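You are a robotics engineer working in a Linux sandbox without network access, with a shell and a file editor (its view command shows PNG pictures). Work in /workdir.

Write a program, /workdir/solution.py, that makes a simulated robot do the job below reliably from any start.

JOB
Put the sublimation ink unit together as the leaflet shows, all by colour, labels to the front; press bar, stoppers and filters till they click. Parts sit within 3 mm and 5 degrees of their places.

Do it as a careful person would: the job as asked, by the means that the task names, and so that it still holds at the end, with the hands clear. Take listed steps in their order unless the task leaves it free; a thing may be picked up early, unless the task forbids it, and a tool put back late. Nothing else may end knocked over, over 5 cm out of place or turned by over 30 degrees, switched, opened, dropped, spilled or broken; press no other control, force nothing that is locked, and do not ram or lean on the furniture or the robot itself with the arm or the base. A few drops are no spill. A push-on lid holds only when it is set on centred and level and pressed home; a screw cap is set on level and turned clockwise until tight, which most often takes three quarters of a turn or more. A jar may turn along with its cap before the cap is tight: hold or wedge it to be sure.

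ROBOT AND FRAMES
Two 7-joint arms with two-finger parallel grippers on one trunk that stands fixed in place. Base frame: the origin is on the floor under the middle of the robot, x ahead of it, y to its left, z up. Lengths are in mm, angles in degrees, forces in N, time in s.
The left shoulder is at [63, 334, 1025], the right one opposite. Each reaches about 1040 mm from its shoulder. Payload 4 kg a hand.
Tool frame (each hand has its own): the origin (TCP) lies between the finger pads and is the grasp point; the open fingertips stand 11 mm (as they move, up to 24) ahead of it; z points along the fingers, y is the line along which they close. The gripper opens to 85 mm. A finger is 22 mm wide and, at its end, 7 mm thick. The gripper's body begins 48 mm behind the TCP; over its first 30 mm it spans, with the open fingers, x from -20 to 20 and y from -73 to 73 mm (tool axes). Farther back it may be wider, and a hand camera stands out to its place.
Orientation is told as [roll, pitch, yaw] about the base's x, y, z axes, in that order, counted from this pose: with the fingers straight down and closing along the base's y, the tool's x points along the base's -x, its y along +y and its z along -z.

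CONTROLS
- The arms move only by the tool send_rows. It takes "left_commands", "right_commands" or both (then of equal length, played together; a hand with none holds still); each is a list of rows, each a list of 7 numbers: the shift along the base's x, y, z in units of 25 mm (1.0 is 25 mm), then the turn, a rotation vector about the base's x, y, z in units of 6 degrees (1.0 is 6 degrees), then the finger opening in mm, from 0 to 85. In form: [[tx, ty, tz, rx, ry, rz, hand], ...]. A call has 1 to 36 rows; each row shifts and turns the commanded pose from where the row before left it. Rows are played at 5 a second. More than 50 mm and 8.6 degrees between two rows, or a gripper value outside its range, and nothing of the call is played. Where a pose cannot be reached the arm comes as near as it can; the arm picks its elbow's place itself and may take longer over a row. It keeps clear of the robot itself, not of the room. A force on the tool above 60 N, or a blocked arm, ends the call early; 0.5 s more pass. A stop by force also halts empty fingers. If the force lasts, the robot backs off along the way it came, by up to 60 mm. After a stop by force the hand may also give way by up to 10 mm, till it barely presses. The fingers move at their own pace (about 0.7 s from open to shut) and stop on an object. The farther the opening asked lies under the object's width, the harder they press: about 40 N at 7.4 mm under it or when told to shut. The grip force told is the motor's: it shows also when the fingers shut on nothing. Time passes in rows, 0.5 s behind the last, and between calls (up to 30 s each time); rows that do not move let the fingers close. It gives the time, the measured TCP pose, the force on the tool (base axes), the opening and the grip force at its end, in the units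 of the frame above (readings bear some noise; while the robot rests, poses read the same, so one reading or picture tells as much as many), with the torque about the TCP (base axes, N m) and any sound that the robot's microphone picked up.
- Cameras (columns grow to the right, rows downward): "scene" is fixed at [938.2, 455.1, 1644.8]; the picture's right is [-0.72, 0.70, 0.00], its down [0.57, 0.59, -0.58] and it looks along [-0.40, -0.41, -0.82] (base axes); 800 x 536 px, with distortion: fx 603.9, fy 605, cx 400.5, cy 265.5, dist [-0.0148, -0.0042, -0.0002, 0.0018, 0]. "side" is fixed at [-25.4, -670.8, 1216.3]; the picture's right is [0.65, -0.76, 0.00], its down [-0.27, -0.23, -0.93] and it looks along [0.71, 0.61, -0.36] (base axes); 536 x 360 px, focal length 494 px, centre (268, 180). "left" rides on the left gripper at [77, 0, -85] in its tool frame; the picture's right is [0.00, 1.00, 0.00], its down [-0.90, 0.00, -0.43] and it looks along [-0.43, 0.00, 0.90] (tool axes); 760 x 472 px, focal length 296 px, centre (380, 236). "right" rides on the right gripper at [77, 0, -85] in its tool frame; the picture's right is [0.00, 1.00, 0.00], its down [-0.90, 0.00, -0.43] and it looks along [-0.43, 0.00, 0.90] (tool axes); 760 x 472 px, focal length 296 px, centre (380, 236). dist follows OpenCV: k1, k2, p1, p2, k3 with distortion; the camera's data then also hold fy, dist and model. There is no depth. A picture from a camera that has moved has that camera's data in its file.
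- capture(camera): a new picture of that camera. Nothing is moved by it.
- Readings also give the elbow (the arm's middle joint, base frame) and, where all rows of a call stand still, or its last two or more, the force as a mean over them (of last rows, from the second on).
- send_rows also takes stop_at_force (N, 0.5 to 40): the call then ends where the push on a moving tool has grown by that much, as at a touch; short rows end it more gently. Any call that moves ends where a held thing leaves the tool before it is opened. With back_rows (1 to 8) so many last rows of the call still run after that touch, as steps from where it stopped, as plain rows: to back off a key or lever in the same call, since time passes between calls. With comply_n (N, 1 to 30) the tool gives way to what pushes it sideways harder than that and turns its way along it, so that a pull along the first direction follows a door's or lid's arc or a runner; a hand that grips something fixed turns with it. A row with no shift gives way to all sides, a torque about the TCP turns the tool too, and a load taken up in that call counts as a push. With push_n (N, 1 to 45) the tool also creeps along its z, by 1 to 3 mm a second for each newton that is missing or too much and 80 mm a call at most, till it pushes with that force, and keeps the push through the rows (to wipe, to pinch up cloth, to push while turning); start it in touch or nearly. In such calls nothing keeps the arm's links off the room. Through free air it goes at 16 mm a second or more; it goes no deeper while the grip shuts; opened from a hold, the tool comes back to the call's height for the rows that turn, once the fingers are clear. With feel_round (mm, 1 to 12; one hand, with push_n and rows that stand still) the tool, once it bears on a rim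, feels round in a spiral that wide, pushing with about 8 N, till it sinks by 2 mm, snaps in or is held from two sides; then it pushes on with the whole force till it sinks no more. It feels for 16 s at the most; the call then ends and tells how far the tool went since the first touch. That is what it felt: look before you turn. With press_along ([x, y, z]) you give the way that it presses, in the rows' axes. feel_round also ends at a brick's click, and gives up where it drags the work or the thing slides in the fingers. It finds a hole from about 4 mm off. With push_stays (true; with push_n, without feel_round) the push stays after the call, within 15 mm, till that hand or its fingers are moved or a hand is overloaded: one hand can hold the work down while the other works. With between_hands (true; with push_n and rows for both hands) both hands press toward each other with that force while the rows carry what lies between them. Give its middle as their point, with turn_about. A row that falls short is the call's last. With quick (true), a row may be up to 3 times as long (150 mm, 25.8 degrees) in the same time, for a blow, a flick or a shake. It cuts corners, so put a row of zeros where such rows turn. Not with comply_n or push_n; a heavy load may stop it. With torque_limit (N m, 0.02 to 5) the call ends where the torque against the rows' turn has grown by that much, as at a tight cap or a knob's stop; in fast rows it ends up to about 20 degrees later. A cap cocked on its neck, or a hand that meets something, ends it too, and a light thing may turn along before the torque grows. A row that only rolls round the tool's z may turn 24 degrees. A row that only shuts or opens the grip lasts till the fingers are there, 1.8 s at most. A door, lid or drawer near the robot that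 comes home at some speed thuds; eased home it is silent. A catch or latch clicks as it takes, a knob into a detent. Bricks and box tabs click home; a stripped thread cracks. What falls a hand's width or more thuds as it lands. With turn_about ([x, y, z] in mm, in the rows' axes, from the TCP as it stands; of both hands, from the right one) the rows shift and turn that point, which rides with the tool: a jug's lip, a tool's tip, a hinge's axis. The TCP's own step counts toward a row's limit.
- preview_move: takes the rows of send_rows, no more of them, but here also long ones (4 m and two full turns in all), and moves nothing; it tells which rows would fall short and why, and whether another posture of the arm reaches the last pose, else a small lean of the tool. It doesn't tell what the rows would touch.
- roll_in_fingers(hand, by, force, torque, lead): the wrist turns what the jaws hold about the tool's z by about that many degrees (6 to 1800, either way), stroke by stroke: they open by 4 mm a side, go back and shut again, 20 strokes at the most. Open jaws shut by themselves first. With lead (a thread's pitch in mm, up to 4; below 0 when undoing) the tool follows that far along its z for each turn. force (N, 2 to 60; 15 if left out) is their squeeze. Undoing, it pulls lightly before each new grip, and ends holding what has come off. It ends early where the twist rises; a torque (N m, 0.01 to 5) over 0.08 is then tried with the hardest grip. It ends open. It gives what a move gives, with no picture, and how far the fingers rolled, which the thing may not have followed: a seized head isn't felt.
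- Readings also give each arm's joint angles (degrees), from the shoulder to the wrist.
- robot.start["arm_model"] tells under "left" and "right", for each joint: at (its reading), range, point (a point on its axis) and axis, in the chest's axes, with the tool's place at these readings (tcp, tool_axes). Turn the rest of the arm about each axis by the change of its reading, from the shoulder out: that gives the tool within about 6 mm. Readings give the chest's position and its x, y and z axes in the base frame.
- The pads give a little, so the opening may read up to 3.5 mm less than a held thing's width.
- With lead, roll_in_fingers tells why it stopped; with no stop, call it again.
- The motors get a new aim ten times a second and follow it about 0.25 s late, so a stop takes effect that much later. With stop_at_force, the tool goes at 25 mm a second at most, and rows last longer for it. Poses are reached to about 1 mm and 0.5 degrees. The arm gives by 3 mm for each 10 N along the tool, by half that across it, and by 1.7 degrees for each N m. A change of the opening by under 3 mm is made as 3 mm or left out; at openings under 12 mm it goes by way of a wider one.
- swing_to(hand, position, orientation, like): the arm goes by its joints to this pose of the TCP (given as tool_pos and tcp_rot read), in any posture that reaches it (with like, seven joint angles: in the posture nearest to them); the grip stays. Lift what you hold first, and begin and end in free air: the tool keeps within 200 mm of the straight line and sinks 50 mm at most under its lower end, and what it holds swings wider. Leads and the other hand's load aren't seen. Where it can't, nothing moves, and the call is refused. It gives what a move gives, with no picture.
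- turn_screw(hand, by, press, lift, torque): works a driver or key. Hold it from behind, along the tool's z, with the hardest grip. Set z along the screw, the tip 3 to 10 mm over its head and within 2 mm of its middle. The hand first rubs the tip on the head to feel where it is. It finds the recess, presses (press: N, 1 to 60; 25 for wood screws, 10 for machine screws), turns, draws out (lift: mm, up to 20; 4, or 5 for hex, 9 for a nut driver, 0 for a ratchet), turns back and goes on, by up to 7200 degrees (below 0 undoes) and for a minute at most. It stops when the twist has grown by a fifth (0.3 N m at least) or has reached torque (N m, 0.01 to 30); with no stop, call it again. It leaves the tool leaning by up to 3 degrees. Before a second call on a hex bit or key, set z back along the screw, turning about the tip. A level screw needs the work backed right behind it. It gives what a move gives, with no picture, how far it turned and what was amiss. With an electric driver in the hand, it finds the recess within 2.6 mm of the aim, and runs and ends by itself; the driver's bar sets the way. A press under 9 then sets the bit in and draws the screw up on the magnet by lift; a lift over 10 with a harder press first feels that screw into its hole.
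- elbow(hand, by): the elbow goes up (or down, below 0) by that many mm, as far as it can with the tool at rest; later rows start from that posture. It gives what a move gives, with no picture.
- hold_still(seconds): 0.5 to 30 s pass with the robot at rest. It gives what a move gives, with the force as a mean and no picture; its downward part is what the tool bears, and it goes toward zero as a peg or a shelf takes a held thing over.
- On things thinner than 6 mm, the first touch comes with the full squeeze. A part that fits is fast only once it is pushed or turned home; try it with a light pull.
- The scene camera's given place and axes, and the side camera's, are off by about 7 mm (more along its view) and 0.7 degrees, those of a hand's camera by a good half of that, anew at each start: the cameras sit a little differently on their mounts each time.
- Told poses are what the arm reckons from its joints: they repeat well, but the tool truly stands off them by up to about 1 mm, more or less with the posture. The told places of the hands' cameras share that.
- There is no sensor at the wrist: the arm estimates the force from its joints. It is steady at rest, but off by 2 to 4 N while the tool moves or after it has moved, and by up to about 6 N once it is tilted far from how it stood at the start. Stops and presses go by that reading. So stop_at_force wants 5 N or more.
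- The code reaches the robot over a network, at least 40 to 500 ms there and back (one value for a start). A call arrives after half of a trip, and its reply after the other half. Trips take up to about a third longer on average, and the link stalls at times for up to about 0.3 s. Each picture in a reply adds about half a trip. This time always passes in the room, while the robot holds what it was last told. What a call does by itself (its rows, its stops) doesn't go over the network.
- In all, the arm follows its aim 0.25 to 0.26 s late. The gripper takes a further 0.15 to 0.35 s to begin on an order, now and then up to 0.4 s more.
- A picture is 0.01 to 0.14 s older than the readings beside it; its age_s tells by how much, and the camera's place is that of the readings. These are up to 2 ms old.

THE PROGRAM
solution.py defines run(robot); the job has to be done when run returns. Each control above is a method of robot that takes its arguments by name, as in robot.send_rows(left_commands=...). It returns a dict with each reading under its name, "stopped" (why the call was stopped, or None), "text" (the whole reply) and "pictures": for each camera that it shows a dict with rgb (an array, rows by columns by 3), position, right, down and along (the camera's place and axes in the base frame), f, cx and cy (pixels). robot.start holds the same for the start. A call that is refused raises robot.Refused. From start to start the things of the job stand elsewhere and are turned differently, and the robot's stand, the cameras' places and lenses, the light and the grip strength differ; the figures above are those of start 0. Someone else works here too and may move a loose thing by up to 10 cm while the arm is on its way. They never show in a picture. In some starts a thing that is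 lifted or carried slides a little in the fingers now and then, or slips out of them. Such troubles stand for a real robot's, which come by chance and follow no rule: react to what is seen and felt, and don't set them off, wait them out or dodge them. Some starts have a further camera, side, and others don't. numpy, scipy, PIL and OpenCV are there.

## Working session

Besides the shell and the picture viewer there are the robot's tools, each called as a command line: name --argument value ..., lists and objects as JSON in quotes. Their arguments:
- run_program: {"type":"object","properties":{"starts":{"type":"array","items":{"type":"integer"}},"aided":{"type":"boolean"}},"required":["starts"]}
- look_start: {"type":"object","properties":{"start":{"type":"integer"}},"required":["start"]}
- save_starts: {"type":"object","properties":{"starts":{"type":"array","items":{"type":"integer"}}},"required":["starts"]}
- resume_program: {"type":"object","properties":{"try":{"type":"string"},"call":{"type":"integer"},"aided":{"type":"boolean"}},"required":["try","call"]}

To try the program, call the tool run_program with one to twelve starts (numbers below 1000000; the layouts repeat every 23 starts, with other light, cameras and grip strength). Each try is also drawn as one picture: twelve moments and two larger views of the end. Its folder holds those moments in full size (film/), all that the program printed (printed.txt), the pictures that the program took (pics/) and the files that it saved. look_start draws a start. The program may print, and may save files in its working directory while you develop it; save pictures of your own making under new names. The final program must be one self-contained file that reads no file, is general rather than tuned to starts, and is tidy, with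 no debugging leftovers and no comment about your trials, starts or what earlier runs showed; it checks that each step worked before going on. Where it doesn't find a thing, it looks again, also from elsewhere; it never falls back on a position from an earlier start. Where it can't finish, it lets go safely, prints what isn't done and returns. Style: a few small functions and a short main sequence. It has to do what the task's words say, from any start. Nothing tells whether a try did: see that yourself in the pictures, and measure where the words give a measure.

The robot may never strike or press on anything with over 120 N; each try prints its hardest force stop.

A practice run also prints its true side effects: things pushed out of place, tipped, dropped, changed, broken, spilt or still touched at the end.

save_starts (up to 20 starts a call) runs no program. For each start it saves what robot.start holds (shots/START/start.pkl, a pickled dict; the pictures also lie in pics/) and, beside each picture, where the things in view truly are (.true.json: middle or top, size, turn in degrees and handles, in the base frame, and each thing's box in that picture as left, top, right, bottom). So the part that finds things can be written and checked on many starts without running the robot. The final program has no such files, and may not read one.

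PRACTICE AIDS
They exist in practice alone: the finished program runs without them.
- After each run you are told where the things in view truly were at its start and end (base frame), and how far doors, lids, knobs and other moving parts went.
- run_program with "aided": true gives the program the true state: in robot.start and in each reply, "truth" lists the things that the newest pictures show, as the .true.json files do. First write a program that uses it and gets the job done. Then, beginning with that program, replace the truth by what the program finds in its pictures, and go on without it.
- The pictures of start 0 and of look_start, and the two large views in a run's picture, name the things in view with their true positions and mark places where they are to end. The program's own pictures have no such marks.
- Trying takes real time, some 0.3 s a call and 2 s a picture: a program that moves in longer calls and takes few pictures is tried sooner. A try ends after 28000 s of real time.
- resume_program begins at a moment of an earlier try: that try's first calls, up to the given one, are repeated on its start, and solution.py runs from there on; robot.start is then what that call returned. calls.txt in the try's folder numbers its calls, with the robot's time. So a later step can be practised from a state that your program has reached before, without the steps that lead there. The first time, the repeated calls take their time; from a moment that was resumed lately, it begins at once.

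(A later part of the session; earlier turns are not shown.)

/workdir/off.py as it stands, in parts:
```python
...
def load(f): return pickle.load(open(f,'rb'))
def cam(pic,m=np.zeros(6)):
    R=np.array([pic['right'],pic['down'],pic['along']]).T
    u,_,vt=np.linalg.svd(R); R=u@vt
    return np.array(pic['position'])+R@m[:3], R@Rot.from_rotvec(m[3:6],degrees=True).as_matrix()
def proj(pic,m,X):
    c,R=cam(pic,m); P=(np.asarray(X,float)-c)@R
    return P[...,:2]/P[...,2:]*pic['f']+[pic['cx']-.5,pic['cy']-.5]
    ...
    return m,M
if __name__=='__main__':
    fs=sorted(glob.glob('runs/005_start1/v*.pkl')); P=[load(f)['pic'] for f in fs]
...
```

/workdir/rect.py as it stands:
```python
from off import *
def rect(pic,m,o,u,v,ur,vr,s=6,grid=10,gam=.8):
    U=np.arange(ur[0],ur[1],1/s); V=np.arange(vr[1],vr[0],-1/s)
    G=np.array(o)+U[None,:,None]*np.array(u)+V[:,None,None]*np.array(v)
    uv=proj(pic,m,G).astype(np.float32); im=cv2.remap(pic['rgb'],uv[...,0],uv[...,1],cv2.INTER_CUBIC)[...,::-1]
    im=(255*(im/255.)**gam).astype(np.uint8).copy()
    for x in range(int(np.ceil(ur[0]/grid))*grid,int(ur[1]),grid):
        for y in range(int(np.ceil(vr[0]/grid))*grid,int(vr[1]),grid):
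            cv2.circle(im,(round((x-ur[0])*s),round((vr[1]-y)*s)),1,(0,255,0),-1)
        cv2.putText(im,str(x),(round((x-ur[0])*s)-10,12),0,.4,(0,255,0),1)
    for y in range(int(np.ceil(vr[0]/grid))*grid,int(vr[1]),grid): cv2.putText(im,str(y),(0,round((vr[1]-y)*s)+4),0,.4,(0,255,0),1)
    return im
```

View /workdir/v/a.png

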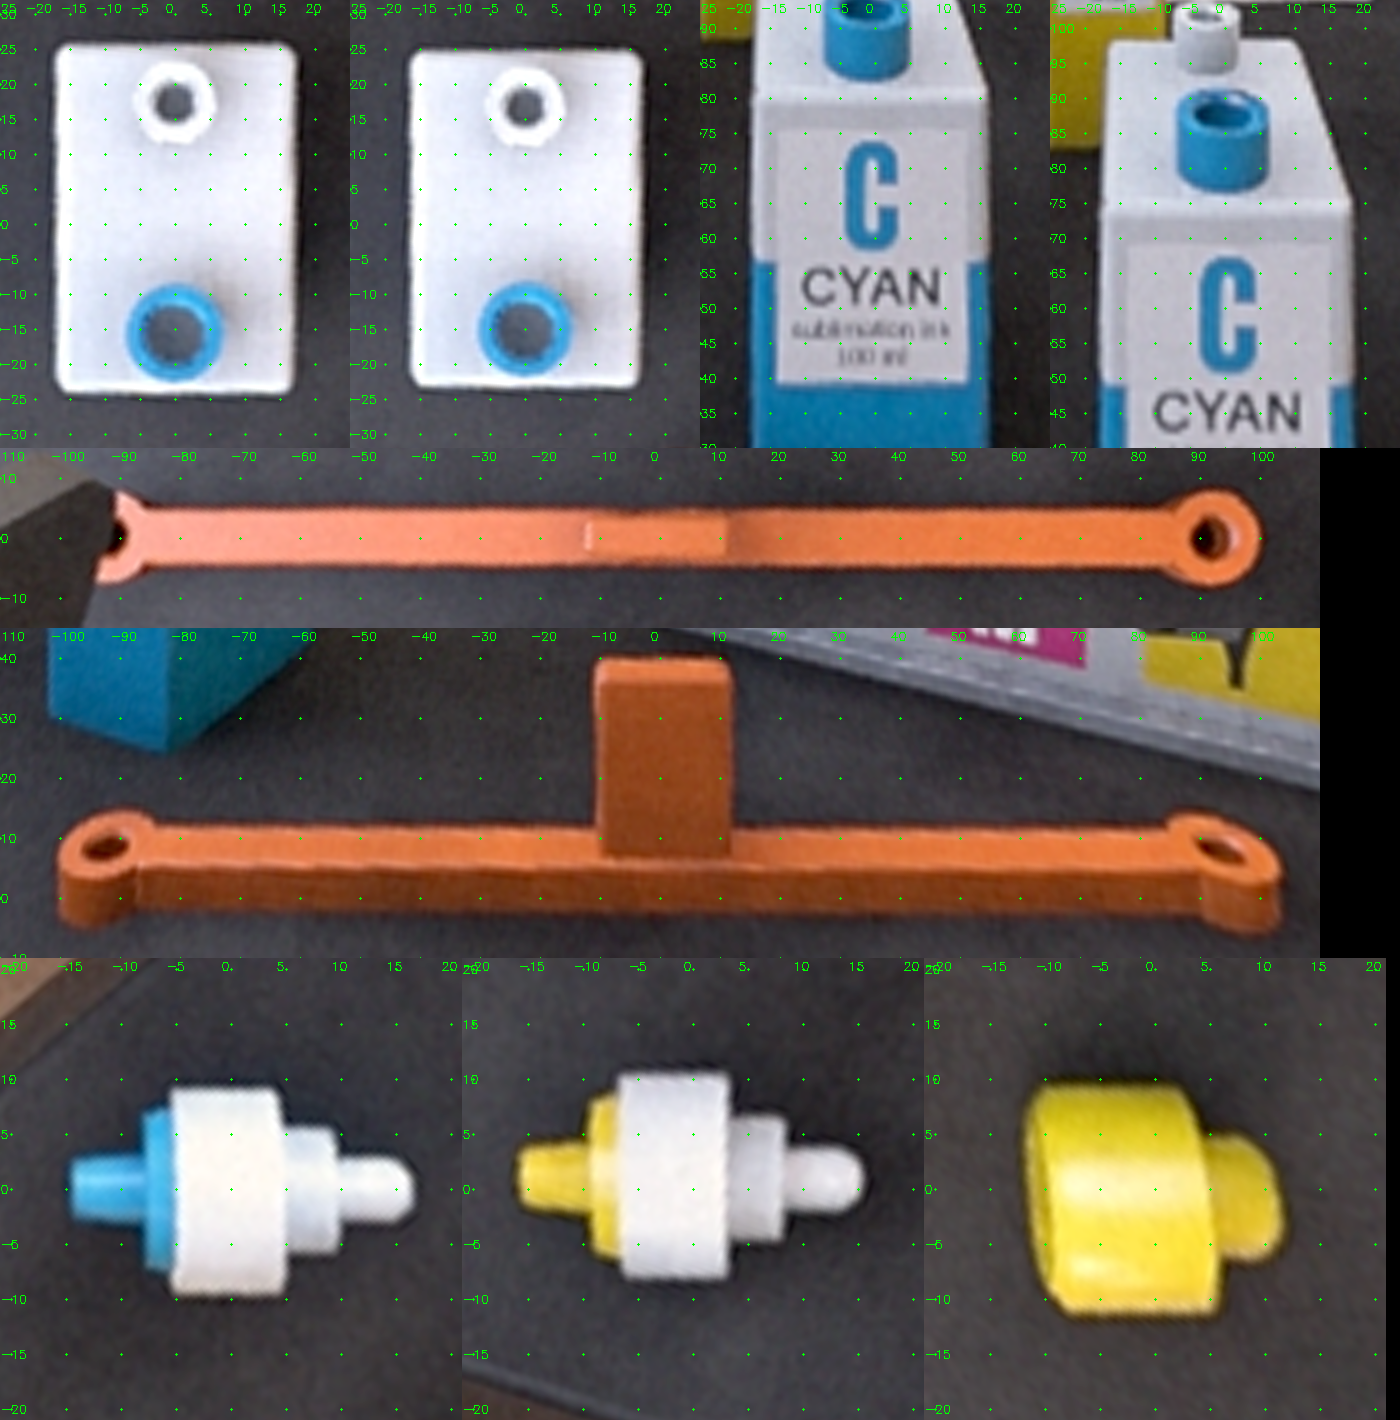

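```bash
cd /workdir; cat > fing.py <<'E'
from rect import *
m=load('m5.pkl'); out=[]
for n in ('v20','g40','g20','g00'):
    d=load(f'runs/005_start1/{n}.pkl'); p=d['pic']; g=d['gap']; S=3
    im=cv2.resize((255*(p['rgb'][...,::-1]/255.)**.55).astype(np.uint8),None,fx=S,fy=S,interpolation=cv2.INTER_CUBIC)
    tip=np.sqrt(57.5**2-(g/2-5.6)**2)-33
    C=np.array([[x,g/2+y,tip-z] for x in(-11,11) for y in(0,7.5) for z in(0,37.5)])
    uv=(proj(p,m,C@d['R'].T+d['p'])+.5)*S-.5
    for i in range(8):
        for j in range(i):
            if bin(i^j).count('1')==1: cv2.line(im,tuple(uv[i].round().astype(int)),tuple(uv[j].round().astype(int)),(0,255,0),1)
    out.append(im[230*S:,140*S:620*S] if n=='v20' else im[230*S:,260*S:500*S])
cv2.imwrite('v/a.png',np.vstack([out[0],np.hstack([out[2],out[3]])]))
E
python3 fing.py
```

```text
(no output)
```

View /workdir/v/a.png

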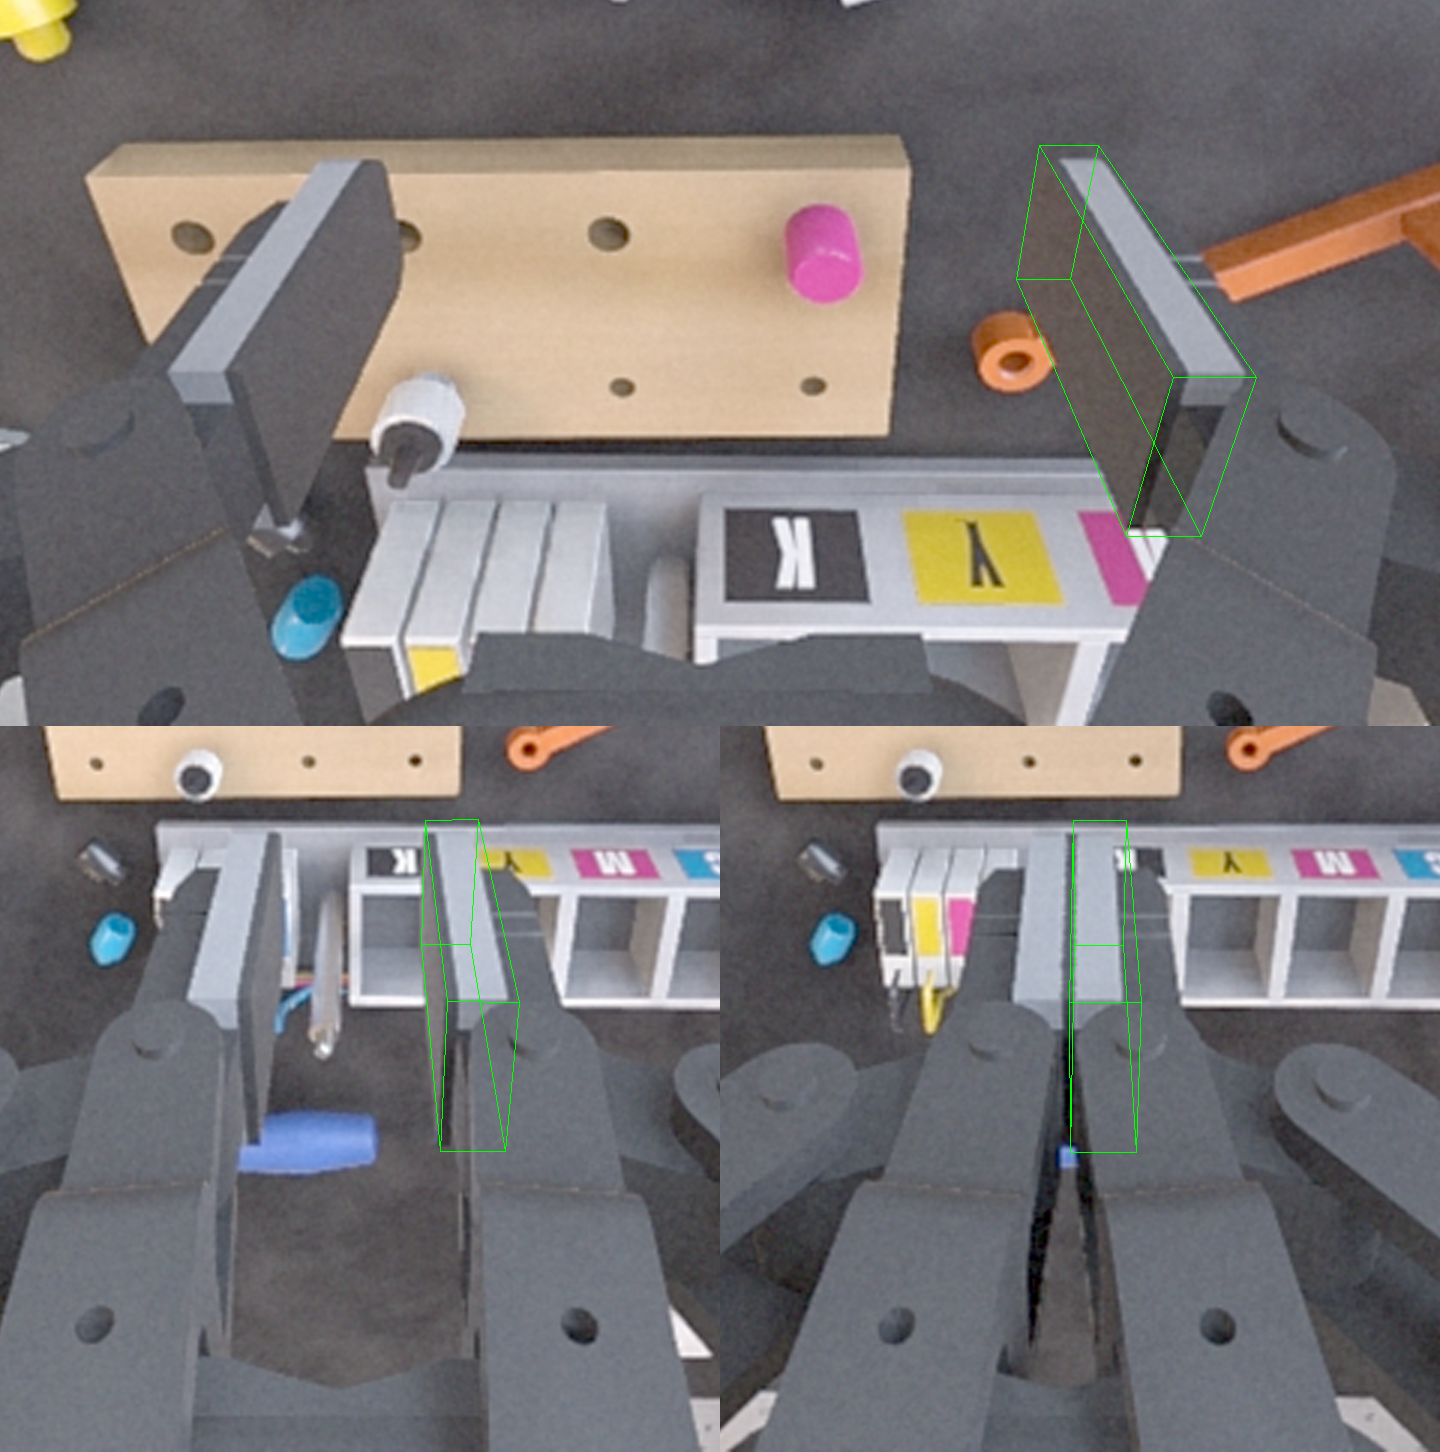

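```bash
mkdir -p /workdir/src; cd /workdir; cat > src/a_geom.py <<'E'
"""Assemble the sublimation ink unit: tanks, retaining bar, fill stoppers, air filters.

Poses are 4 x 4 matrices (mm). Every thing is a set of boxes and upright cylinders in its own
frame; these shapes serve to find it, to measure its pose and to keep the hands clear of it.
"""
import itertools

import cv2
import numpy as np
from scipy.spatial.transform import Rotation

X, Y, Z = np.eye(3)


# ---------------------------------------------------------------- poses

def frame(point=(0, 0, 0), turn=(0, 0, 0)):
    """Pose from a point and a rotation vector in degrees."""
    pose = np.eye(4)
    pose[:3, :3] = cv2.Rodrigues(np.radians(np.asarray(turn, float)))[0]
    pose[:3, 3] = point
    return pose


def inverse(pose):
    return np.linalg.inv(pose)


def apply(pose, points):
    return np.asarray(points) @ pose[:3, :3].T + pose[:3, 3]


def nudged(pose, shift=(0, 0, 0), turn=(0, 0, 0)):
    """The pose shifted, and turned about its own origin, along the outer axes."""
    result = frame(turn=turn) @ pose
    result[:3, 3] = pose[:3, 3] + shift
    return result


def turn_between(start, end):
    return Rotation.from_matrix(end[:3, :3] @ start[:3, :3].T).as_rotvec(degrees=True)


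def distance(one, other):
    return np.linalg.norm(one[:3, 3] - other[:3, 3])


# ---------------------------------------------------------------- shapes

def box(x0, x1, y0, y1, z0, z1):
    low, high = np.array([x0, y0, z0]), np.array([x1, y1, z1])
    return [0, *(low + high) / 2, *abs(high - low) / 2]


def rod(diameter, z0, z1, x=0, y=0):
    return [1, x, y, (z0 + z1) / 2, diameter / 2, diameter / 2, (z1 - z0) / 2]


COLOURS = ("cyan", "magenta", "yellow", "black")
POCKET_X = dict(zip(COLOURS, (-63, -21, 21, 63)))
FLOOR, RIM, TANK_TOP, PORT_TOP, PORT_Y, POST_X, STEM = 4, 38, 80, 88, 16, 93, 7

SHAPES = {name: np.array(parts, float) for name, parts in {
    "holder": [box(-85, 85, y * 25.8, y * 29.8, FLOOR, RIM) for y in (-1, 1)]
    + [box(max(x - 3.2, -85) - (x > 80) * 0, min(x + 3.2, 85), -25.8, 25.8, FLOOR, RIM) for x in (-42, 0, 42)]
    + [box(x * 80.8, x * 85, -25.8, 25.8, FLOOR, RIM) for x in (-1, 1)]
    + [rod(10, FLOOR, 84, x) for x in (-POST_X, POST_X)]
    + [rod(5, 84, 96, x) for x in (-POST_X, POST_X)]
    + [box(-103, 165, -37, 37, 0, FLOOR), box(108, 160, -27, 20, FLOOR, 46)],
    "tank": [box(-16.8, 16.8, -24.8, 24.8, 0, 57), box(-17, 17, -25, 25, 57, TANK_TOP),
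             rod(13, TANK_TOP, PORT_TOP, 0, -PORT_Y), rod(10.4, TANK_TOP, PORT_TOP, 0, PORT_Y),
             rod(8.4, PORT_TOP + .15, PORT_TOP + .2, 0, -PORT_Y), rod(5.6, PORT_TOP + .15, PORT_TOP + .2, 0, PORT_Y)],
    "bar": [box(-87, 87, -4.5, 4.5, 0, 8), box(-11, 11, -3, 3, 8, 38)]
    + [rod(15, 0, 8, x) for x in (-POST_X, POST_X)] + [rod(6.4, 8.15, 8.2, x) for x in (-POST_X, POST_X)],
    "stopper": [rod(7.8, 0, STEM), rod(14, STEM, 20)],
    "filter": [rod(5, .5, STEM), rod(10, STEM, 12), rod(17, 12, 21), rod(13, 21, 23.5), rod(5, 23.5, 30)],
    "block": [box(-80, 80, -36, 36, 0, 12)],
}.items()}


def fingertip(gap):
    """How far the fingertips stand ahead of the TCP at this opening."""
    return np.sqrt(57.5 ** 2 - (gap / 2 - 5.6) ** 2) - 33


def gripper(gap):
    """Fingers, linkage, body, camera and wrist in the tool frame."""
    tip, half = fingertip(gap), gap / 2
    parts = [box(-20, 20, -40, 40, -78, -60), rod(80, -142, -78), rod(96, -330, -142)]
    for side in (-1, 1):
        parts += [box(-11, 11, side * half, side * (half + 7), tip - 37.5, tip),
                  box(-8, 8, side * (half + 7), side * (half + 13), tip - 40, tip - 14)]
        for share in np.linspace(0, 1, 5):
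            y, z = (half + 7.5) * (1 - share) + 13 * share, (tip - 44) * (1 - share) - 77 * share
            parts.append(box(-19.5, 19.5, side * (y - 6.5), side * (y + 6.5), z - 6, z + 6))
            y, z = (half + 25) * (1 - share) + (50 + gap / 7) * share, (tip - 50) * (1 - share) - (62 + gap / 4) * share
            parts.append(box(-14, 14, side * (y - 14), side * (y + 7), z - 7, z + 7))
    return np.array(parts, float)


def outside(shape, points):
    """Distance of each point (rows) from each solid (columns); below zero inside."""
    offset = abs(points[:, None] - shape[:, 1:4])
    round_ = shape[:, 0] == 1
    offset[:, round_, 0] = np.hypot(offset[:, round_, 0], offset[:, round_, 1])
    offset[:, round_, 1] = -1e3
    excess = offset - shape[:, 4:]
    return np.linalg.norm(np.maximum(excess, 0), axis=2) + np.minimum(excess.max(2), 0)


def hidden(shape, points, eye, grow=0.0):
    """Which points the shape hides from the eye."""
    start, ray = (eye - shape[:, 1:4])[None], (points - eye)[:, None] + 1e-9
    half = np.maximum(shape[:, 4:] + grow, 1e-6)
    near, far = (-half * np.sign(ray) - start) / ray, (half * np.sign(ray) - start) / ray
    a, b = (ray[..., :2] ** 2).sum(2), (ray[..., :2] * start[..., :2]).sum(2)
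    root = b * b - a * ((start[..., :2] ** 2).sum(2) - half[:, 0] ** 2)
    round_, width = shape[:, 0] == 1, np.sqrt(np.maximum(root, 0))
    near, far = near.max(2), far.min(2)
    near = np.where(round_, np.maximum(near, (-b - width) / a), near)
    far = np.where(round_, np.minimum(far, (-b + width) / a), far)
    return ((near < far) & (near < 1) & (far > 0)).any(1)


def outline(shape, eye, step):
    """Points on the edges and contours that the eye sees, with their directions."""
    points, tangents, owners = [], [], []
    for index, (round_, *rest) in enumerate(shape):
        centre, half, lines = np.array(rest[:3]), np.array(rest[3:]), []
        if round_:
            angles = np.linspace(0, 2 * np.pi, max(12, int(7 * half[0] / step)), endpoint=False)
            ring = np.c_[np.cos(angles), np.sin(angles), 0 * angles]
            for end in ((-1, 1) if half[2] > .1 else (1,)):
                points.append(centre + ring * half[0] + Z * end * half[2])
                tangents.append(np.cross(Z, ring))
            away = eye - centre
            spread = np.arccos(min(1, half[0] / max(np.hypot(*away[:2]), 1e-6)))
            for angle in np.arctan2(away[1], away[0]) + np.array([-spread, spread]):
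                lines.append((half[0] * np.array([np.cos(angle), np.sin(angle), 0]), 2))
        else:
            for axis, one, other in itertools.product(range(3), (-1, 1), (-1, 1)):
                lines.append((np.roll([0, one, other], axis) * half, axis))
        for offset, axis in lines:
            count = int(2 * half[axis] / step)
            along = np.tile(np.eye(3)[axis], (count, 1))
            points.append(centre + offset + along * (np.arange(count)[:, None] - (count - 1) / 2) * step)
            tangents.append(along)
        owners += [index] * (sum(map(len, points)) - len(owners))
    points, tangents = np.vstack(points), np.vstack(tangents)
    gaps = outside(shape, points)
    gaps[np.arange(len(points)), owners] = 1
    keep = (gaps.min(1) > .1) & ~hidden(shape, points, eye, -.05)
    return points[keep], tangents[keep]


E
cat > src/b_fit.py <<'E'
# ---------------------------------------------------------------- measuring in pictures

class View:
    """One picture of a hand camera."""

    def __init__(self, picture, tool, gap, mount):
        self.rgb = picture["rgb"].astype(np.float32)
        self.tone = cv2.GaussianBlur(16 * np.sqrt(self.rgb), (0, 0), .6)
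        self.focal = picture["f"]
        self.centre = np.array([picture["cx"], picture["cy"]]) - .5
        self.told = np.eye(4)
        self.told[:3] = np.array([picture[key] for key in ("right", "down", "along", "position")]).T
        self.tool, self.gap, self.mount = tool, gap, mount

    def camera(self, mount=None):
        mount = self.mount if mount is None else mount
        return self.told @ frame(mount[:3], mount[3:])

    def pixels(self, points):
        """Pixels of points given in the camera's frame."""
        return points[..., :2] / np.maximum(points[..., 2:], 1) * self.focal + self.centre

    def shows(self, pixels, border):
        return ((pixels > border) & (pixels < np.array(self.rgb.shape[1::-1]) - 1 - border)).all(-1)


def sample(image, pixels):
    return cv2.remap(image, pixels.astype(np.float32), None, cv2.INTER_LINEAR, borderMode=cv2.BORDER_REPLICATE)


def edges_near(view, pixels, normals, reach):
    """For each outline point: how far along its normal the nearest clear edge lies, and its contrast."""
    steps = np.arange(-reach - 1, reach + 1.1, .5)
    line = pixels[:, None] + steps[:, None] * normals[:, None]
    along = normals[:, None, ::-1] * [1, -1]
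    profile = sum(sample(view.tone, line + along * side) for side in (-1, 0, 1)) / 3
    slope = np.linalg.norm(profile[:, 2:] - profile[:, :-2], axis=2) / np.sqrt(3)
    before, here, after = slope[:, :-2], slope[:, 1:-1], slope[:, 2:]
    peak = (here >= before) & (here > after)
    merit = peak * np.sqrt(here) * np.exp(-(steps[2:-2] / reach) ** 2)
    best = np.arange(len(pixels)), merit.argmax(1)
    bend = np.minimum(before[best] - 2 * here[best] + after[best], -1e-6)
    offset = steps[2:-2][best[1]] + .25 * (before[best] - after[best]) / bend * peak[best]
    return offset, here[best] * peak[best]


def fit(sights, sigma, reaches=(6, 4, 3, 2, 2), step=2.5):
    """Unknowns (prior spread sigma, zero if fixed) that lay outlines on the pictures' edges.

    A sight is (view, shape, place, blockers): place(unknowns) is the shape's pose in the camera's
    frame, and blockers are the (shape, pose in the camera's frame) that may hide it.
    Also returns the share of the outline that lies on an edge, and that edge's mean contrast.
    """
    sigma = np.array(sigma, float)
    free = np.diag(sigma)[sigma > 0]
    state, share, contrast = np.zeros(len(free)), 0, 0
    for reach in reaches:
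        rows = []
        for view, shape, place, blockers in sights:
            pose = place(state @ free)
            points, tangents = outline(shape, inverse(pose)[:3, 3], step)
            seen = apply(pose, points)
            pixels = view.pixels(seen)
            along = view.pixels(apply(pose, points + tangents * .1)) - pixels
            length = np.linalg.norm(along, axis=1)
            keep = view.shows(pixels, 4) & (length * seen[:, 2] > .025 * view.focal)
            for other, at in blockers:
                back = inverse(at)
                keep[keep] = ~hidden(other, apply(back, seen[keep] * .99), back[:3, 3], .5)
            if keep.any():
                points, pixels = points[keep], pixels[keep]
                normals = (along[keep] / length[keep, None])[:, ::-1] * [1, -1]
                moved = [view.pixels(apply(place(state @ free + .01 * way), points)) - pixels for way in free]
                rows.append(np.c_[(*edges_near(view, pixels, normals, reach), 100 * (moved * normals).sum(2).T)])
        if not rows:
            break
        rows = np.vstack(rows)
        offset, strength, slopes = rows[:, 0], rows[:, 1], rows[:, 2:]
        trust, change = strength ** 2 / (strength ** 2 + 36), np.zeros(len(free))
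        for _ in range(5):
            miss = offset - slopes @ change
            weighted = slopes.T * trust / (1 + (miss / (.2 * reach)) ** 2) ** 2
            change = np.linalg.solve(weighted @ slopes + np.eye(len(free)), weighted @ offset - state)
        state += change
        hit = abs(offset - slopes @ change) < .8
        share, contrast = (hit * trust).mean(), (hit * strength).mean()
    return state @ free, share, contrast


def measure(shape, pose, views, sigma, others=(), **options):
    """The pose refined in these views; others are the (shape, pose) that may stand in the way."""
    def sight(view):
        back = inverse(view.camera())
        blockers = [(other, back @ at) for other, at in [(gripper(view.gap), view.tool), *others]]
        return view, shape, lambda change: back @ nudged(pose, change[:3], change[3:]), blockers

    change, share, contrast = fit([sight(view) for view in views], sigma, **options)
    return nudged(pose, change[:3], change[3:]), share, contrast


E
cat > dev.py <<'E'
import pickle,glob,sys,time
exec(''.join(open(f).read() for f in sorted(glob.glob('/workdir/src/[a-y]_*.py'))))
np.set_printoptions(suppress=True,linewidth=170,precision=2)
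def load(f): return pickle.load(open(f,'rb'))
def oldview(f,m):
    d=load(f); T=np.eye(4); T[:3,:3]=d['R']; T[:3,3]=d['p']; v=View(d['pic'],T,d['gap'],m); v.truth=d['truth']; return v
def draw(view,items,S=3,crop=True,gam=.7,size=None,step=1.5):
    im=cv2.resize((255*(view.rgb[...,::-1]/255.)**gam).astype(np.uint8),None,fx=S,fy=S,interpolation=cv2.INTER_CUBIC); A=[]
    for shape,pose in items:
        P=inverse(view.camera())@pose; pts,_=outline(shape,inverse(P)[:3,3],step); uv=(view.pixels(apply(P,pts))+.5)*S-.5; A.append(uv)
        for u in uv:
            if abs(u).max()<1e4: cv2.circle(im,(int(u[0]*16),int(u[1]*16)),10,(0,255,0),-1,cv2.LINE_AA,4)
    if size:
        c=(A[0].min(0)+A[0].max(0))/2; return cv2.getRectSubPix(im,size,(float(round(c[0])),float(round(c[1]))))
    return im
def sheet(ims,n,f='v/a.png'):
    h=max(i.shape[0] for i in ims); w=max(i.shape[1] for i in ims)
    ims=[np.pad(i,((0,h-i.shape[0]),(0,w-i.shape[1]),(0,0))) for i in ims]; ims+= [ims[0]*0]*(-len(ims)%n)
    cv2.imwrite(f,np.vstack([np.hstack(ims[i:i+n]) for i in range(0,len(ims),n)]))
def yawof(T): return np.degrees(np.arctan2(T[1,0],T[0,0]))
def lying(c,yaw,L):
    d=np.array([np.cos(np.radians(yaw)),np.sin(np.radians(yaw)),0]); return frame(np.array(c)+d*L/2,Z*yaw)@frame(turn=-90*Y)
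E
cat > t1.py <<'E'
from dev import *
m=load('m5.pkl'); V={f[-7:-4]:oldview(f,m) for f in sorted(glob.glob('runs/005_start1/[vg]*.pkl'))}
H=frame([692,8+31,760],-90*Z)
for k in ('v07','v08','v09','v11','v12','v13','v14','g60'):
    t=time.time(); p,s,c=measure(SHAPES['holder'],H,[V[k]],[3,3,3,0,0,2]); print(k,p[:3,3],round(yawof(p),2),round(s,2),round(c,1),round(time.time()-t,2))
ims=[]
for k in ('v08','v11'):
    p,s,c=measure(SHAPES['holder'],H,[V[k]],[3,3,3,0,0,2]); ims.append(draw(V[k],[(SHAPES['holder'],p)],4,size=(1600,520)))
ims.append(draw(V['v20'],[(gripper(85),V['v20'].tool)],2)[400:]); ims.append(draw(V['g20'],[(gripper(20),V['g20'].tool)],2)[400:])
sheet(ims,1)
E
python3 t1.py
```

```text
v07 [691.51  41.19 760.58] -90.09 0.62 18.8 0.15
v08 [692.57  39.8  761.19] -90.19 0.76 27.8 0.13
v09 [692.42  39.78 761.27] -90.14 0.67 25.0 0.13
v11 [691.59  40.5  760.99] -89.95 0.6 17.7 0.13
v12 [691.6   40.15 760.72] -90.27 0.7 24.4 0.12
v13 [691.92  39.48 761.19] -90.67 0.5 14.5 0.11
v14 [691.38  40.37 761.15] -90.85 0.65 23.8 0.09
g60 [691.72  40.14 760.73] -90.48 0.71 27.4 0.1
```

View /workdir/v/a.png

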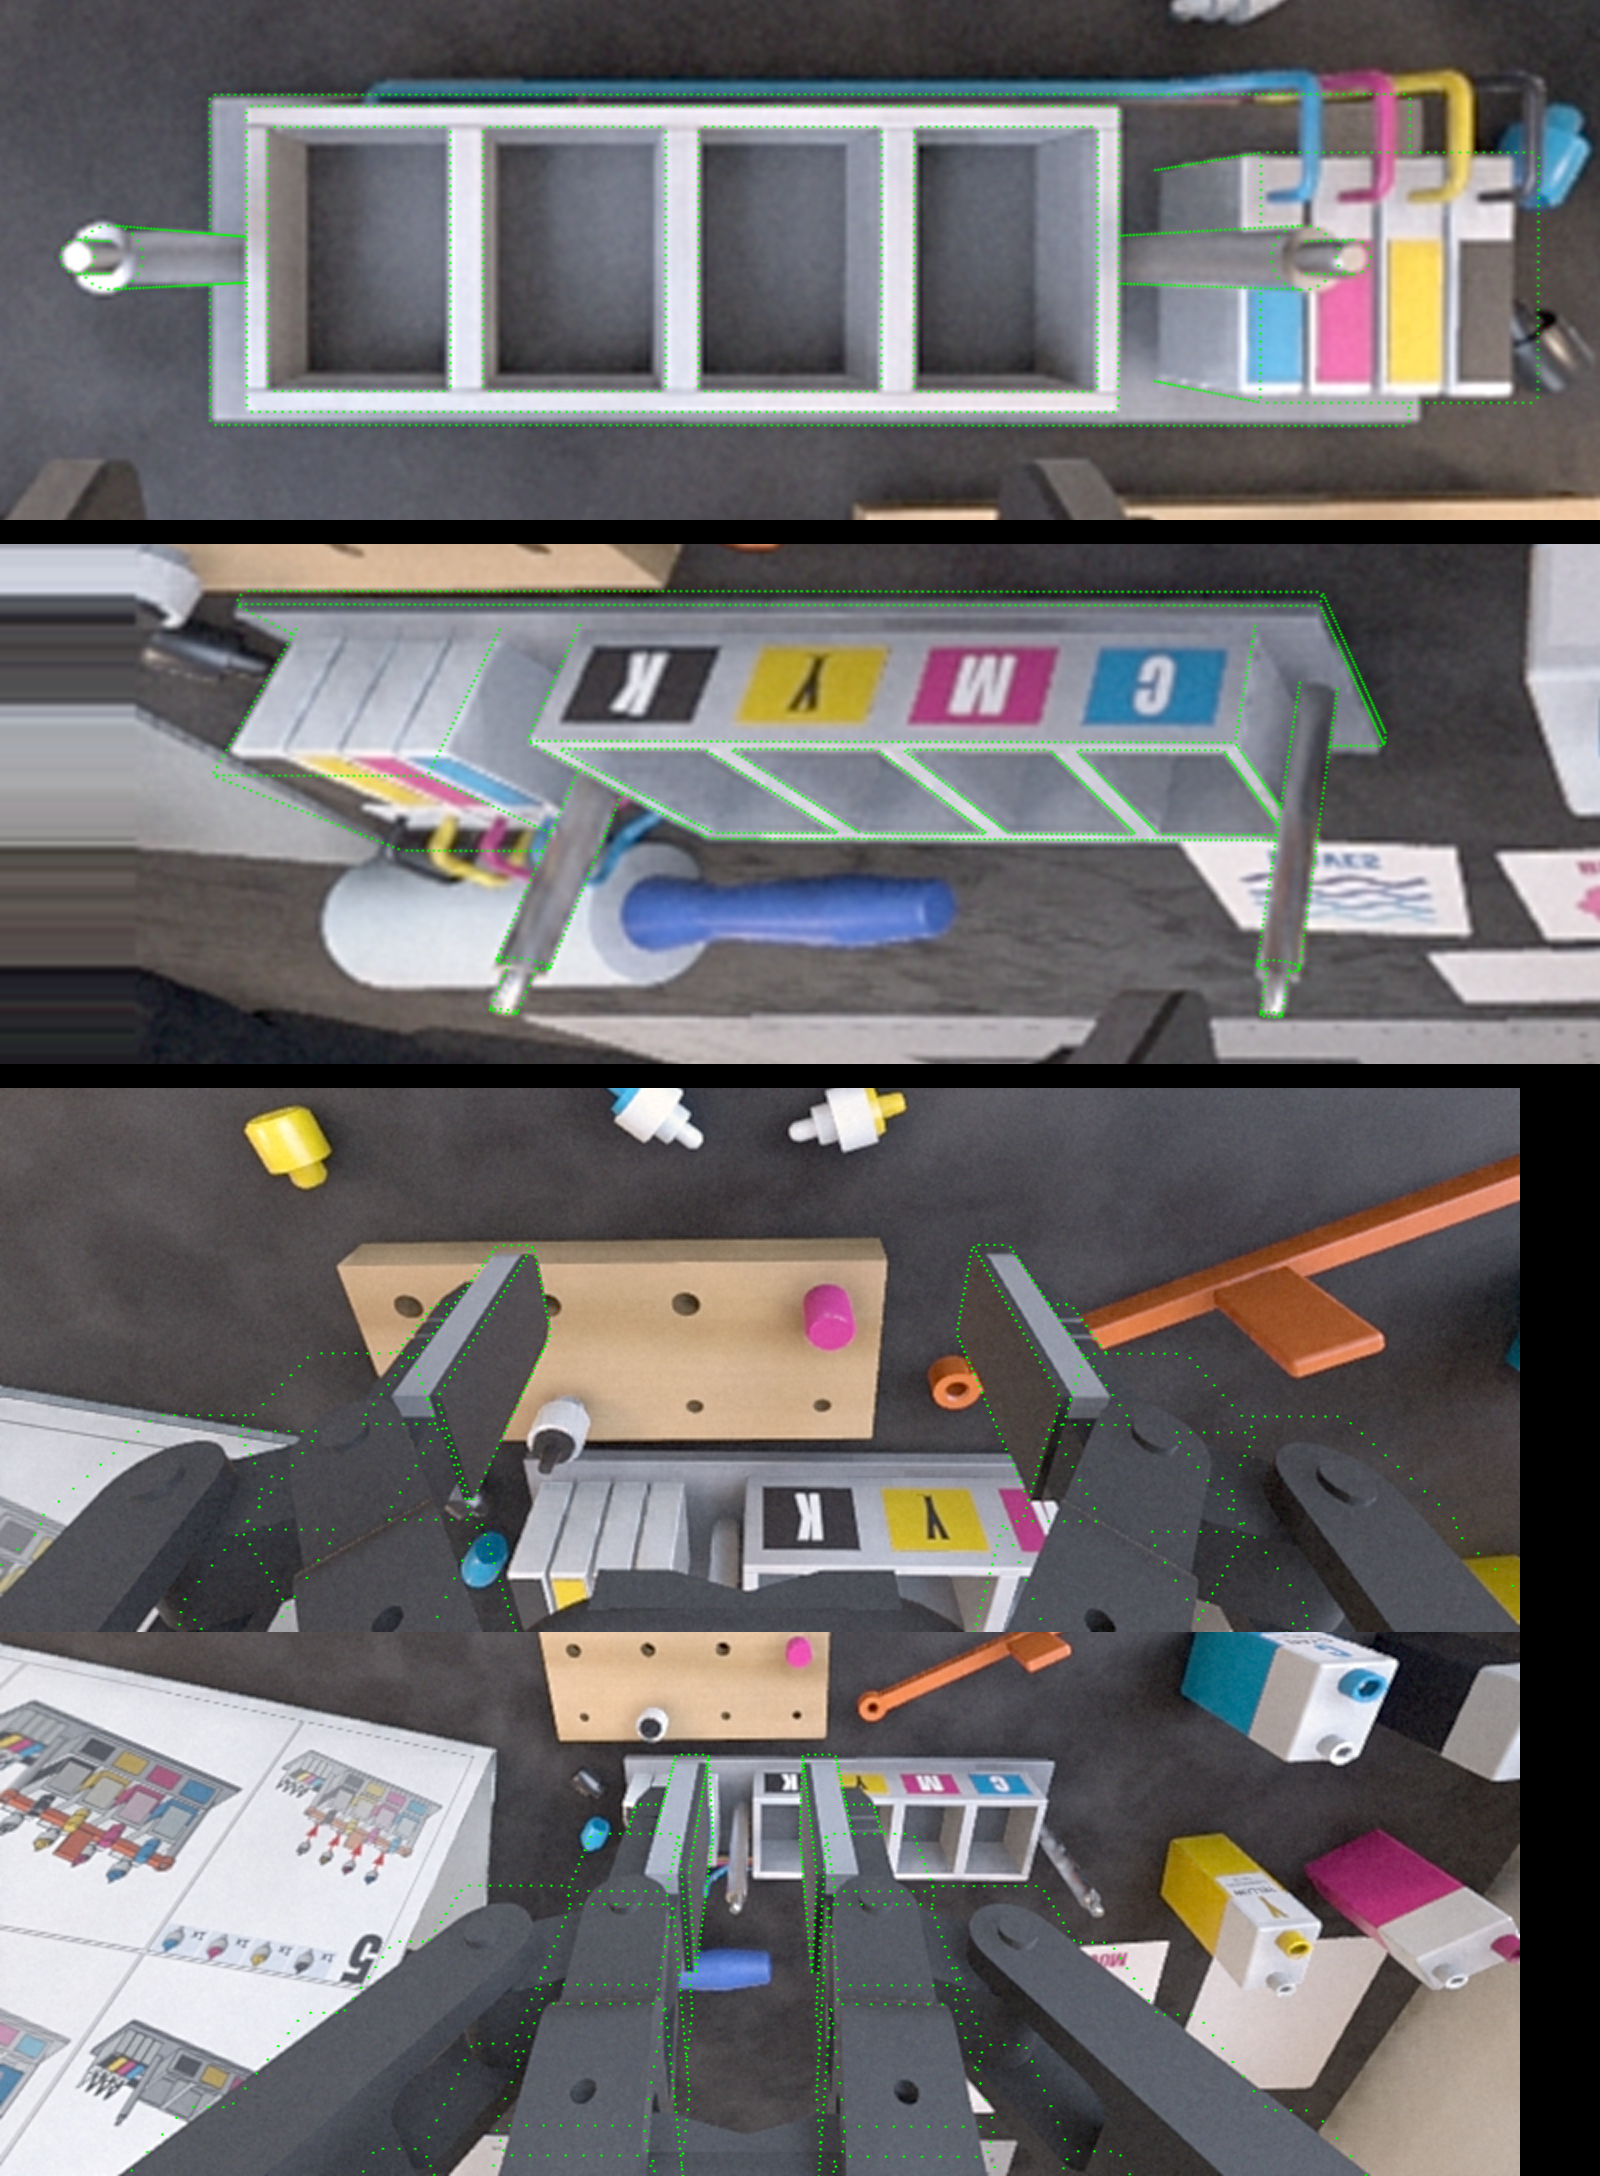

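```bash
cd /workdir; cat > dims.py <<'E'
from dev import *
m=load('m5.pkl'); V={f[-7:-4]:oldview(f,m) for f in sorted(glob.glob('runs/005_start1/[vg]*.pkl'))}
def cost(shape,pose,v,blk=True,step=1.):
    P=inverse(v.camera())@pose; pts,tg=outline(shape,inverse(P)[:3,3],step); seen=apply(P,pts); px=v.pixels(seen); al=v.pixels(apply(P,pts+.1*tg))-px; L=np.linalg.norm(al,axis=1)
    k=v.shows(px,4)&(L*seen[:,2]>.025*v.focal)
    if blk: b=inverse(v.tool)@v.camera(); k[k]=~hidden(gripper(v.gap),apply(b,seen[k]),b[:3,3],.5)
    if not k.any(): return 0,0
    o,s=edges_near(v,px[k],(al[k]/L[k,None])[:,::-1]*[1,-1],2)
    return (s*s/(s*s+36)*np.exp(-o*o/.8)).sum(),k.sum()
def tune(make,p,items,sigma,blk=True,rounds=3):
    for r in range(rounds):
        sh=np.array(make(**p),float)
        if sigma is not None: items=[(v,measure(sh,T,[v],sigma,step=1.5)[0]) for v,T in items]
        for k in p:
            ds=np.array([-1,-.6,-.3,0,.3,.6,1])*(1.5 if r==0 else .6); sc=[]
            for d in ds:
                s=np.array(make(**{**p,k:p[k]+d}),float); c=np.sum([cost(s,T,v,blk) for v,T in items],0); sc.append(c[0]/c[1])
            i=int(np.clip(np.argmax(sc),1,5)); a,b,_=np.polyfit(ds[i-1:i+2],sc[i-1:i+2],2); p[k]=round(float(p[k]+(np.clip(-b/2/a,ds[0],ds[-1]) if a<0 else ds[np.argmax(sc)])),2)
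        print(p,round(max(sc),3),flush=True)
    print([ (T[:3,3].round(1).tolist()) for v,T in items]); return items
if __name__=='__main__':
  def holder(ox,oy,iy,ix,dv,fl,px,pd,ph,nd,nh,b0,b1,by,c0,c1,cy0,cy1,ch):
    return [box(-ox,ox,y*iy,y*oy,fl,38) for y in(-1,1)]+[box(x-dv,x+dv,-iy,iy,fl,38) for x in(-42,0,42)]+[box(x*ix,x*ox,-iy,iy,fl,38) for x in(-1,1)]+[rod(pd,fl,ph,x*px) for x in(-1,1)]+[rod(nd,ph,nh,x*px) for x in(-1,1)]+[box(b0,b1,-by,by,0,fl),box(c0,c1,cy0,cy1,fl,ch)]
  H=frame([692,40,760.5],-90*Z)
  tune(holder,dict(ox=85,oy=29.8,iy=25.8,ix=80.8,dv=3.2,fl=3.5,px=93,pd=10.5,ph=84,nd=5.3,nh=96,b0=-102.5,b1=166,by=37,c0=108,c1=160,cy0=-25,cy1=20,ch=40),[(V[k],H) for k in('v07','v08','v09','v11','v12','v14')],[3,3,3,0,0,2],rounds=2)
  def tank(w,l,col,top,fy,ay,fo,ao,fi,ai): return [box(-w+.2,w-.2,-l+.2,l-.2,0,col),box(-w,w,-l,l,col,top),rod(fo,top,88,0,-fy),rod(ao,top,88,0,ay),rod(fi,88.15,88.2,0,-fy),rod(ai,88.15,88.2,0,ay)]
  C=frame([585,225,760],-86*Z); K=frame([595,327,760],96*Z); Yl=frame([742,257,760],-81*Z)
  tune(tank,dict(w=17,l=25,col=57,top=80,fy=16,ay=16,fo=13,ao=10.4,fi=8.4,ai=5.6),[(V['v09'],C),(V['v10'],C),(V['v11'],C),(V['v09'],K),(V['v11'],K),(V['v08'],Yl),(V['g20'],C)],[3,3,.5,0,0,2])
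  def bar(w,h,tw,tt,px,eo,ei): return [box(-87,87,-w,w,0,h),box(-tw,tw,-tt,tt,h,38)]+[rod(eo,0,h,x*px) for x in(-1,1)]+[rod(ei,h+.15,h+.2,x*px) for x in(-1,1)]
  B=frame([575,108,760],-62*Z)
  tune(bar,dict(w=4.5,h=8,tw=11,tt=3,px=93,eo=15,ei=6.4),[(V[k],B) for k in('v08','v09','v11','v12','v13')],[3,3,.5,0,0,2])
E
time python3 dims.py
```

```text
{'ox': 85.04, 'oy': 29.86, 'iy': 25.66, 'ix': 80.68, 'dv': 3.28, 'fl': 3.29, 'px': 92.96, 'pd': 9.94, 'ph': 85.5, 'nd': 5.09, 'nh': 95.11, 'b0': -102.62, 'b1': 166.88, 'by': 36.6, 'c0': 107.71, 'c1': 159.91, 'cy0': -25.89, 'cy1': 19.36, 'ch': 39.69} 0.669
{'ox': 84.98, 'oy': 29.88, 'iy': 25.64, 'ix': 80.66, 'dv': 3.3, 'fl': 2.98, 'px': 92.91, 'pd': 9.87, 'ph': 86.06, 'nd': 5.0, 'nh': 94.96, 'b0': -102.65, 'b1': 167.13, 'by': 36.47, 'c0': 107.3, 'c1': 159.99, 'cy0': -26.15, 'cy1': 19.43, 'ch': 39.6} 0.686
[[691.4, 41.3, 760.6], [692.6, 39.9, 761.7], [692.3, 39.9, 761.4], [691.5, 40.9, 761.4], [691.5, 40.2, 760.8], [690.4, 40.2, 761.7]]
{'w': 16.97, 'l': 25.0, 'col': 55.5, 'top': 80.01, 'fy': 16.0, 'ay': 15.89, 'fo': 13.03, 'ao': 11.02, 'fi': 7.88, 'ai': 5.09} 0.677
{'w': 16.94, 'l': 25.0, 'col': 55.41, 'top': 80.0, 'fy': 15.98, 'ay': 15.96, 'fo': 13.0, 'ao': 11.02, 'fi': 7.93, 'ai': 5.11} 0.71
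{'w': 16.94, 'l': 25.01, 'col': 55.33, 'top': 79.99, 'fy': 15.97, 'ay': 15.97, 'fo': 13.03, 'ao': 11.02, 'fi': 7.92, 'ai': 5.11} 0.716
[[585.8, 225.1, 760.6], [586.1, 224.7, 760.5], [584.3, 225.6, 760.6], [595.5, 327.3, 760.1], [596.9, 328.7, 759.5], [743.0, 258.0, 759.2], [585.8, 226.0, 759.1]]
{'w': 4.54, 'h': 7.89, 'tw': 10.25, 'tt': 2.95, 'px': 93.0, 'eo': 15.34, 'ei': 6.29} 0.72
{'w': 4.57, 'h': 7.82, 'tw': 10.2, 'tt': 2.92, 'px': 93.04, 'eo': 15.42, 'ei': 6.24} 0.74
{'w': 4.57, 'h': 7.75, 'tw': 10.21, 'tt': 2.91, 'px': 93.04, 'eo': 15.47, 'ei': 6.27} 0.744
[[576.4, 107.7, 760.0], [575.7, 108.3, 760.3], [575.8, 108.4, 760.0], [575.1, 108.2, 760.3], [575.7, 107.4, 760.3]]
real	2m4.554s
user	2m3.604s
sys	0m0.334s
```

```bash
cd /workdir; cat > dims2.py <<'E'
from dims import *
def filt(sd,tip,cd,z1,z2,bd,z3,dd,z4,nd,top): return [rod(sd,tip,z1),rod(cd,z1,z2),rod(bd,z2,z3),rod(dd,z3,z4),rod(nd,z4,top)]
A=lying([519,-68,768.5],50,30); B=lying([521,-17,768.5],-72,30)
it=[(V[k],T) for k in('v20','v21','v22','v13','v14') for T in (A,B)]
it=[(v,T) for v,T in it if v.shows(v.pixels(apply(inverse(v.camera()),T[:3,3])),20)]
it=tune(filt,dict(sd=5,tip=.5,cd=10,z1=7,z2=12,bd=17,z3=21,dd=13,z4=23.5,nd=5,top=30),it,[3,3,.1,0,0,5])
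def st(sd,tip,z1,bd,top): return [rod(sd,tip,z1),rod(bd,z1,top)]
A=lying([532,-167,767],11,20)
it2=tune(st,dict(sd=7.8,tip=.5,z1=7,bd=14,top=20),[(V[k],A) for k in('v20','v21','v22','v14')],[3,3,.1,0,0,5])
sheet([draw(v,[(SHAPES['filter'],T)],8,size=(340,340)) for v,T in it[:4]]+[draw(v,[(SHAPES['stopper'],T)],8,size=(340,340)) for v,T in it2],4)
for k in ('v20','v08','v11','g60','g40','g20','g10','g00'):
    g=V[k].gap; t=fingertip(g)
    def strip(a,b,c,d,a2,b2): return [box(10.95,11,g/2+a,g/2+b,t-c,t-d),box(10.95,11,-g/2-a2,-g/2-b2,t-c,t-d)]
    print(k,g,end=' '); tune(strip,dict(a=1.3,b=6.5,c=37.5,d=2.5,a2=1.3,b2=6.5),[(V[k],V[k].tool)],None,False,2)
E
time python3 dims2.py | grep -v '^\[\[' | awk 'NR==3||NR==6||NR>6'
```

```text
{'sd': 5.12, 'tip': -0.1, 'cd': 10.44, 'z1': 6.68, 'z2': 11.69, 'bd': 17.0, 'z3': 21.13, 'dd': 12.92, 'z4': 23.57, 'nd': 5.28, 'top': 30.06} 0.824
{'sd': 7.8, 'tip': 0.19, 'z1': 6.63, 'bd': 13.69, 'top': 20.19} 0.555
v20 85.2 {'a': 1.69, 'b': 6.89, 'c': 37.06, 'd': 3.24, 'a2': 1.24, 'b2': 6.46} 0.879
{'a': 1.63, 'b': 6.85, 'c': 37.07, 'd': 3.2, 'a2': 1.18, 'b2': 6.42} 0.907
v08 85.2 {'a': 1.41, 'b': 6.62, 'c': 36.92, 'd': 2.52, 'a2': 1.67, 'b2': 6.89} 0.843
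{'a': 1.47, 'b': 6.68, 'c': 36.91, 'd': 2.55, 'a2': 1.61, 'b2': 6.84} 0.877
v11 85.2 {'a': 1.76, 'b': 6.94, 'c': 37.06, 'd': 3.05, 'a2': 1.44, 'b2': 6.67} 0.797
{'a': 1.77, 'b': 6.97, 'c': 37.12, 'd': 3.05, 'a2': 1.48, 'b2': 6.7} 0.853
g60 60.5 {'a': 1.09, 'b': 6.36, 'c': 36.95, 'd': 2.9, 'a2': 1.45, 'b2': 6.83} 0.876
{'a': 1.09, 'b': 6.32, 'c': 36.92, 'd': 2.87, 'a2': 1.49, 'b2': 6.78} 0.923
g40 40.5 {'a': 1.2, 'b': 6.4, 'c': 37.06, 'd': 2.86, 'a2': 1.55, 'b2': 6.88} 0.853
{'a': 1.14, 'b': 6.34, 'c': 37.06, 'd': 2.83, 'a2': 1.53, 'b2': 6.83} 0.89
g20 20.5 {'a': 1.26, 'b': 6.46, 'c': 37.06, 'd': 1.61, 'a2': 1.65, 'b2': 6.87} 0.787
{'a': 1.2, 'b': 6.41, 'c': 37.09, 'd': 1.5, 'a2': 1.58, 'b2': 6.81} 0.831
g10 10.5 {'a': 1.27, 'b': 6.47, 'c': 37.1, 'd': 1.93, 'a2': 1.66, 'b2': 6.89} 0.803
{'a': 1.22, 'b': 6.38, 'c': 37.09, 'd': 2.15, 'a2': 1.59, 'b2': 6.84} 0.862
g00 0.0 {'a': 0.35, 'b': 5.54, 'c': 37.09, 'd': 1.0, 'a2': 0.85, 'b2': 6.02} 0.793
{'a': 0.44, 'b': 5.55, 'c': 36.97, 'd': 1.01, 'a2': 0.84, 'b2': 5.97} 0.817
real	0m17.198s
user	0m16.913s
sys	0m0.523s
```

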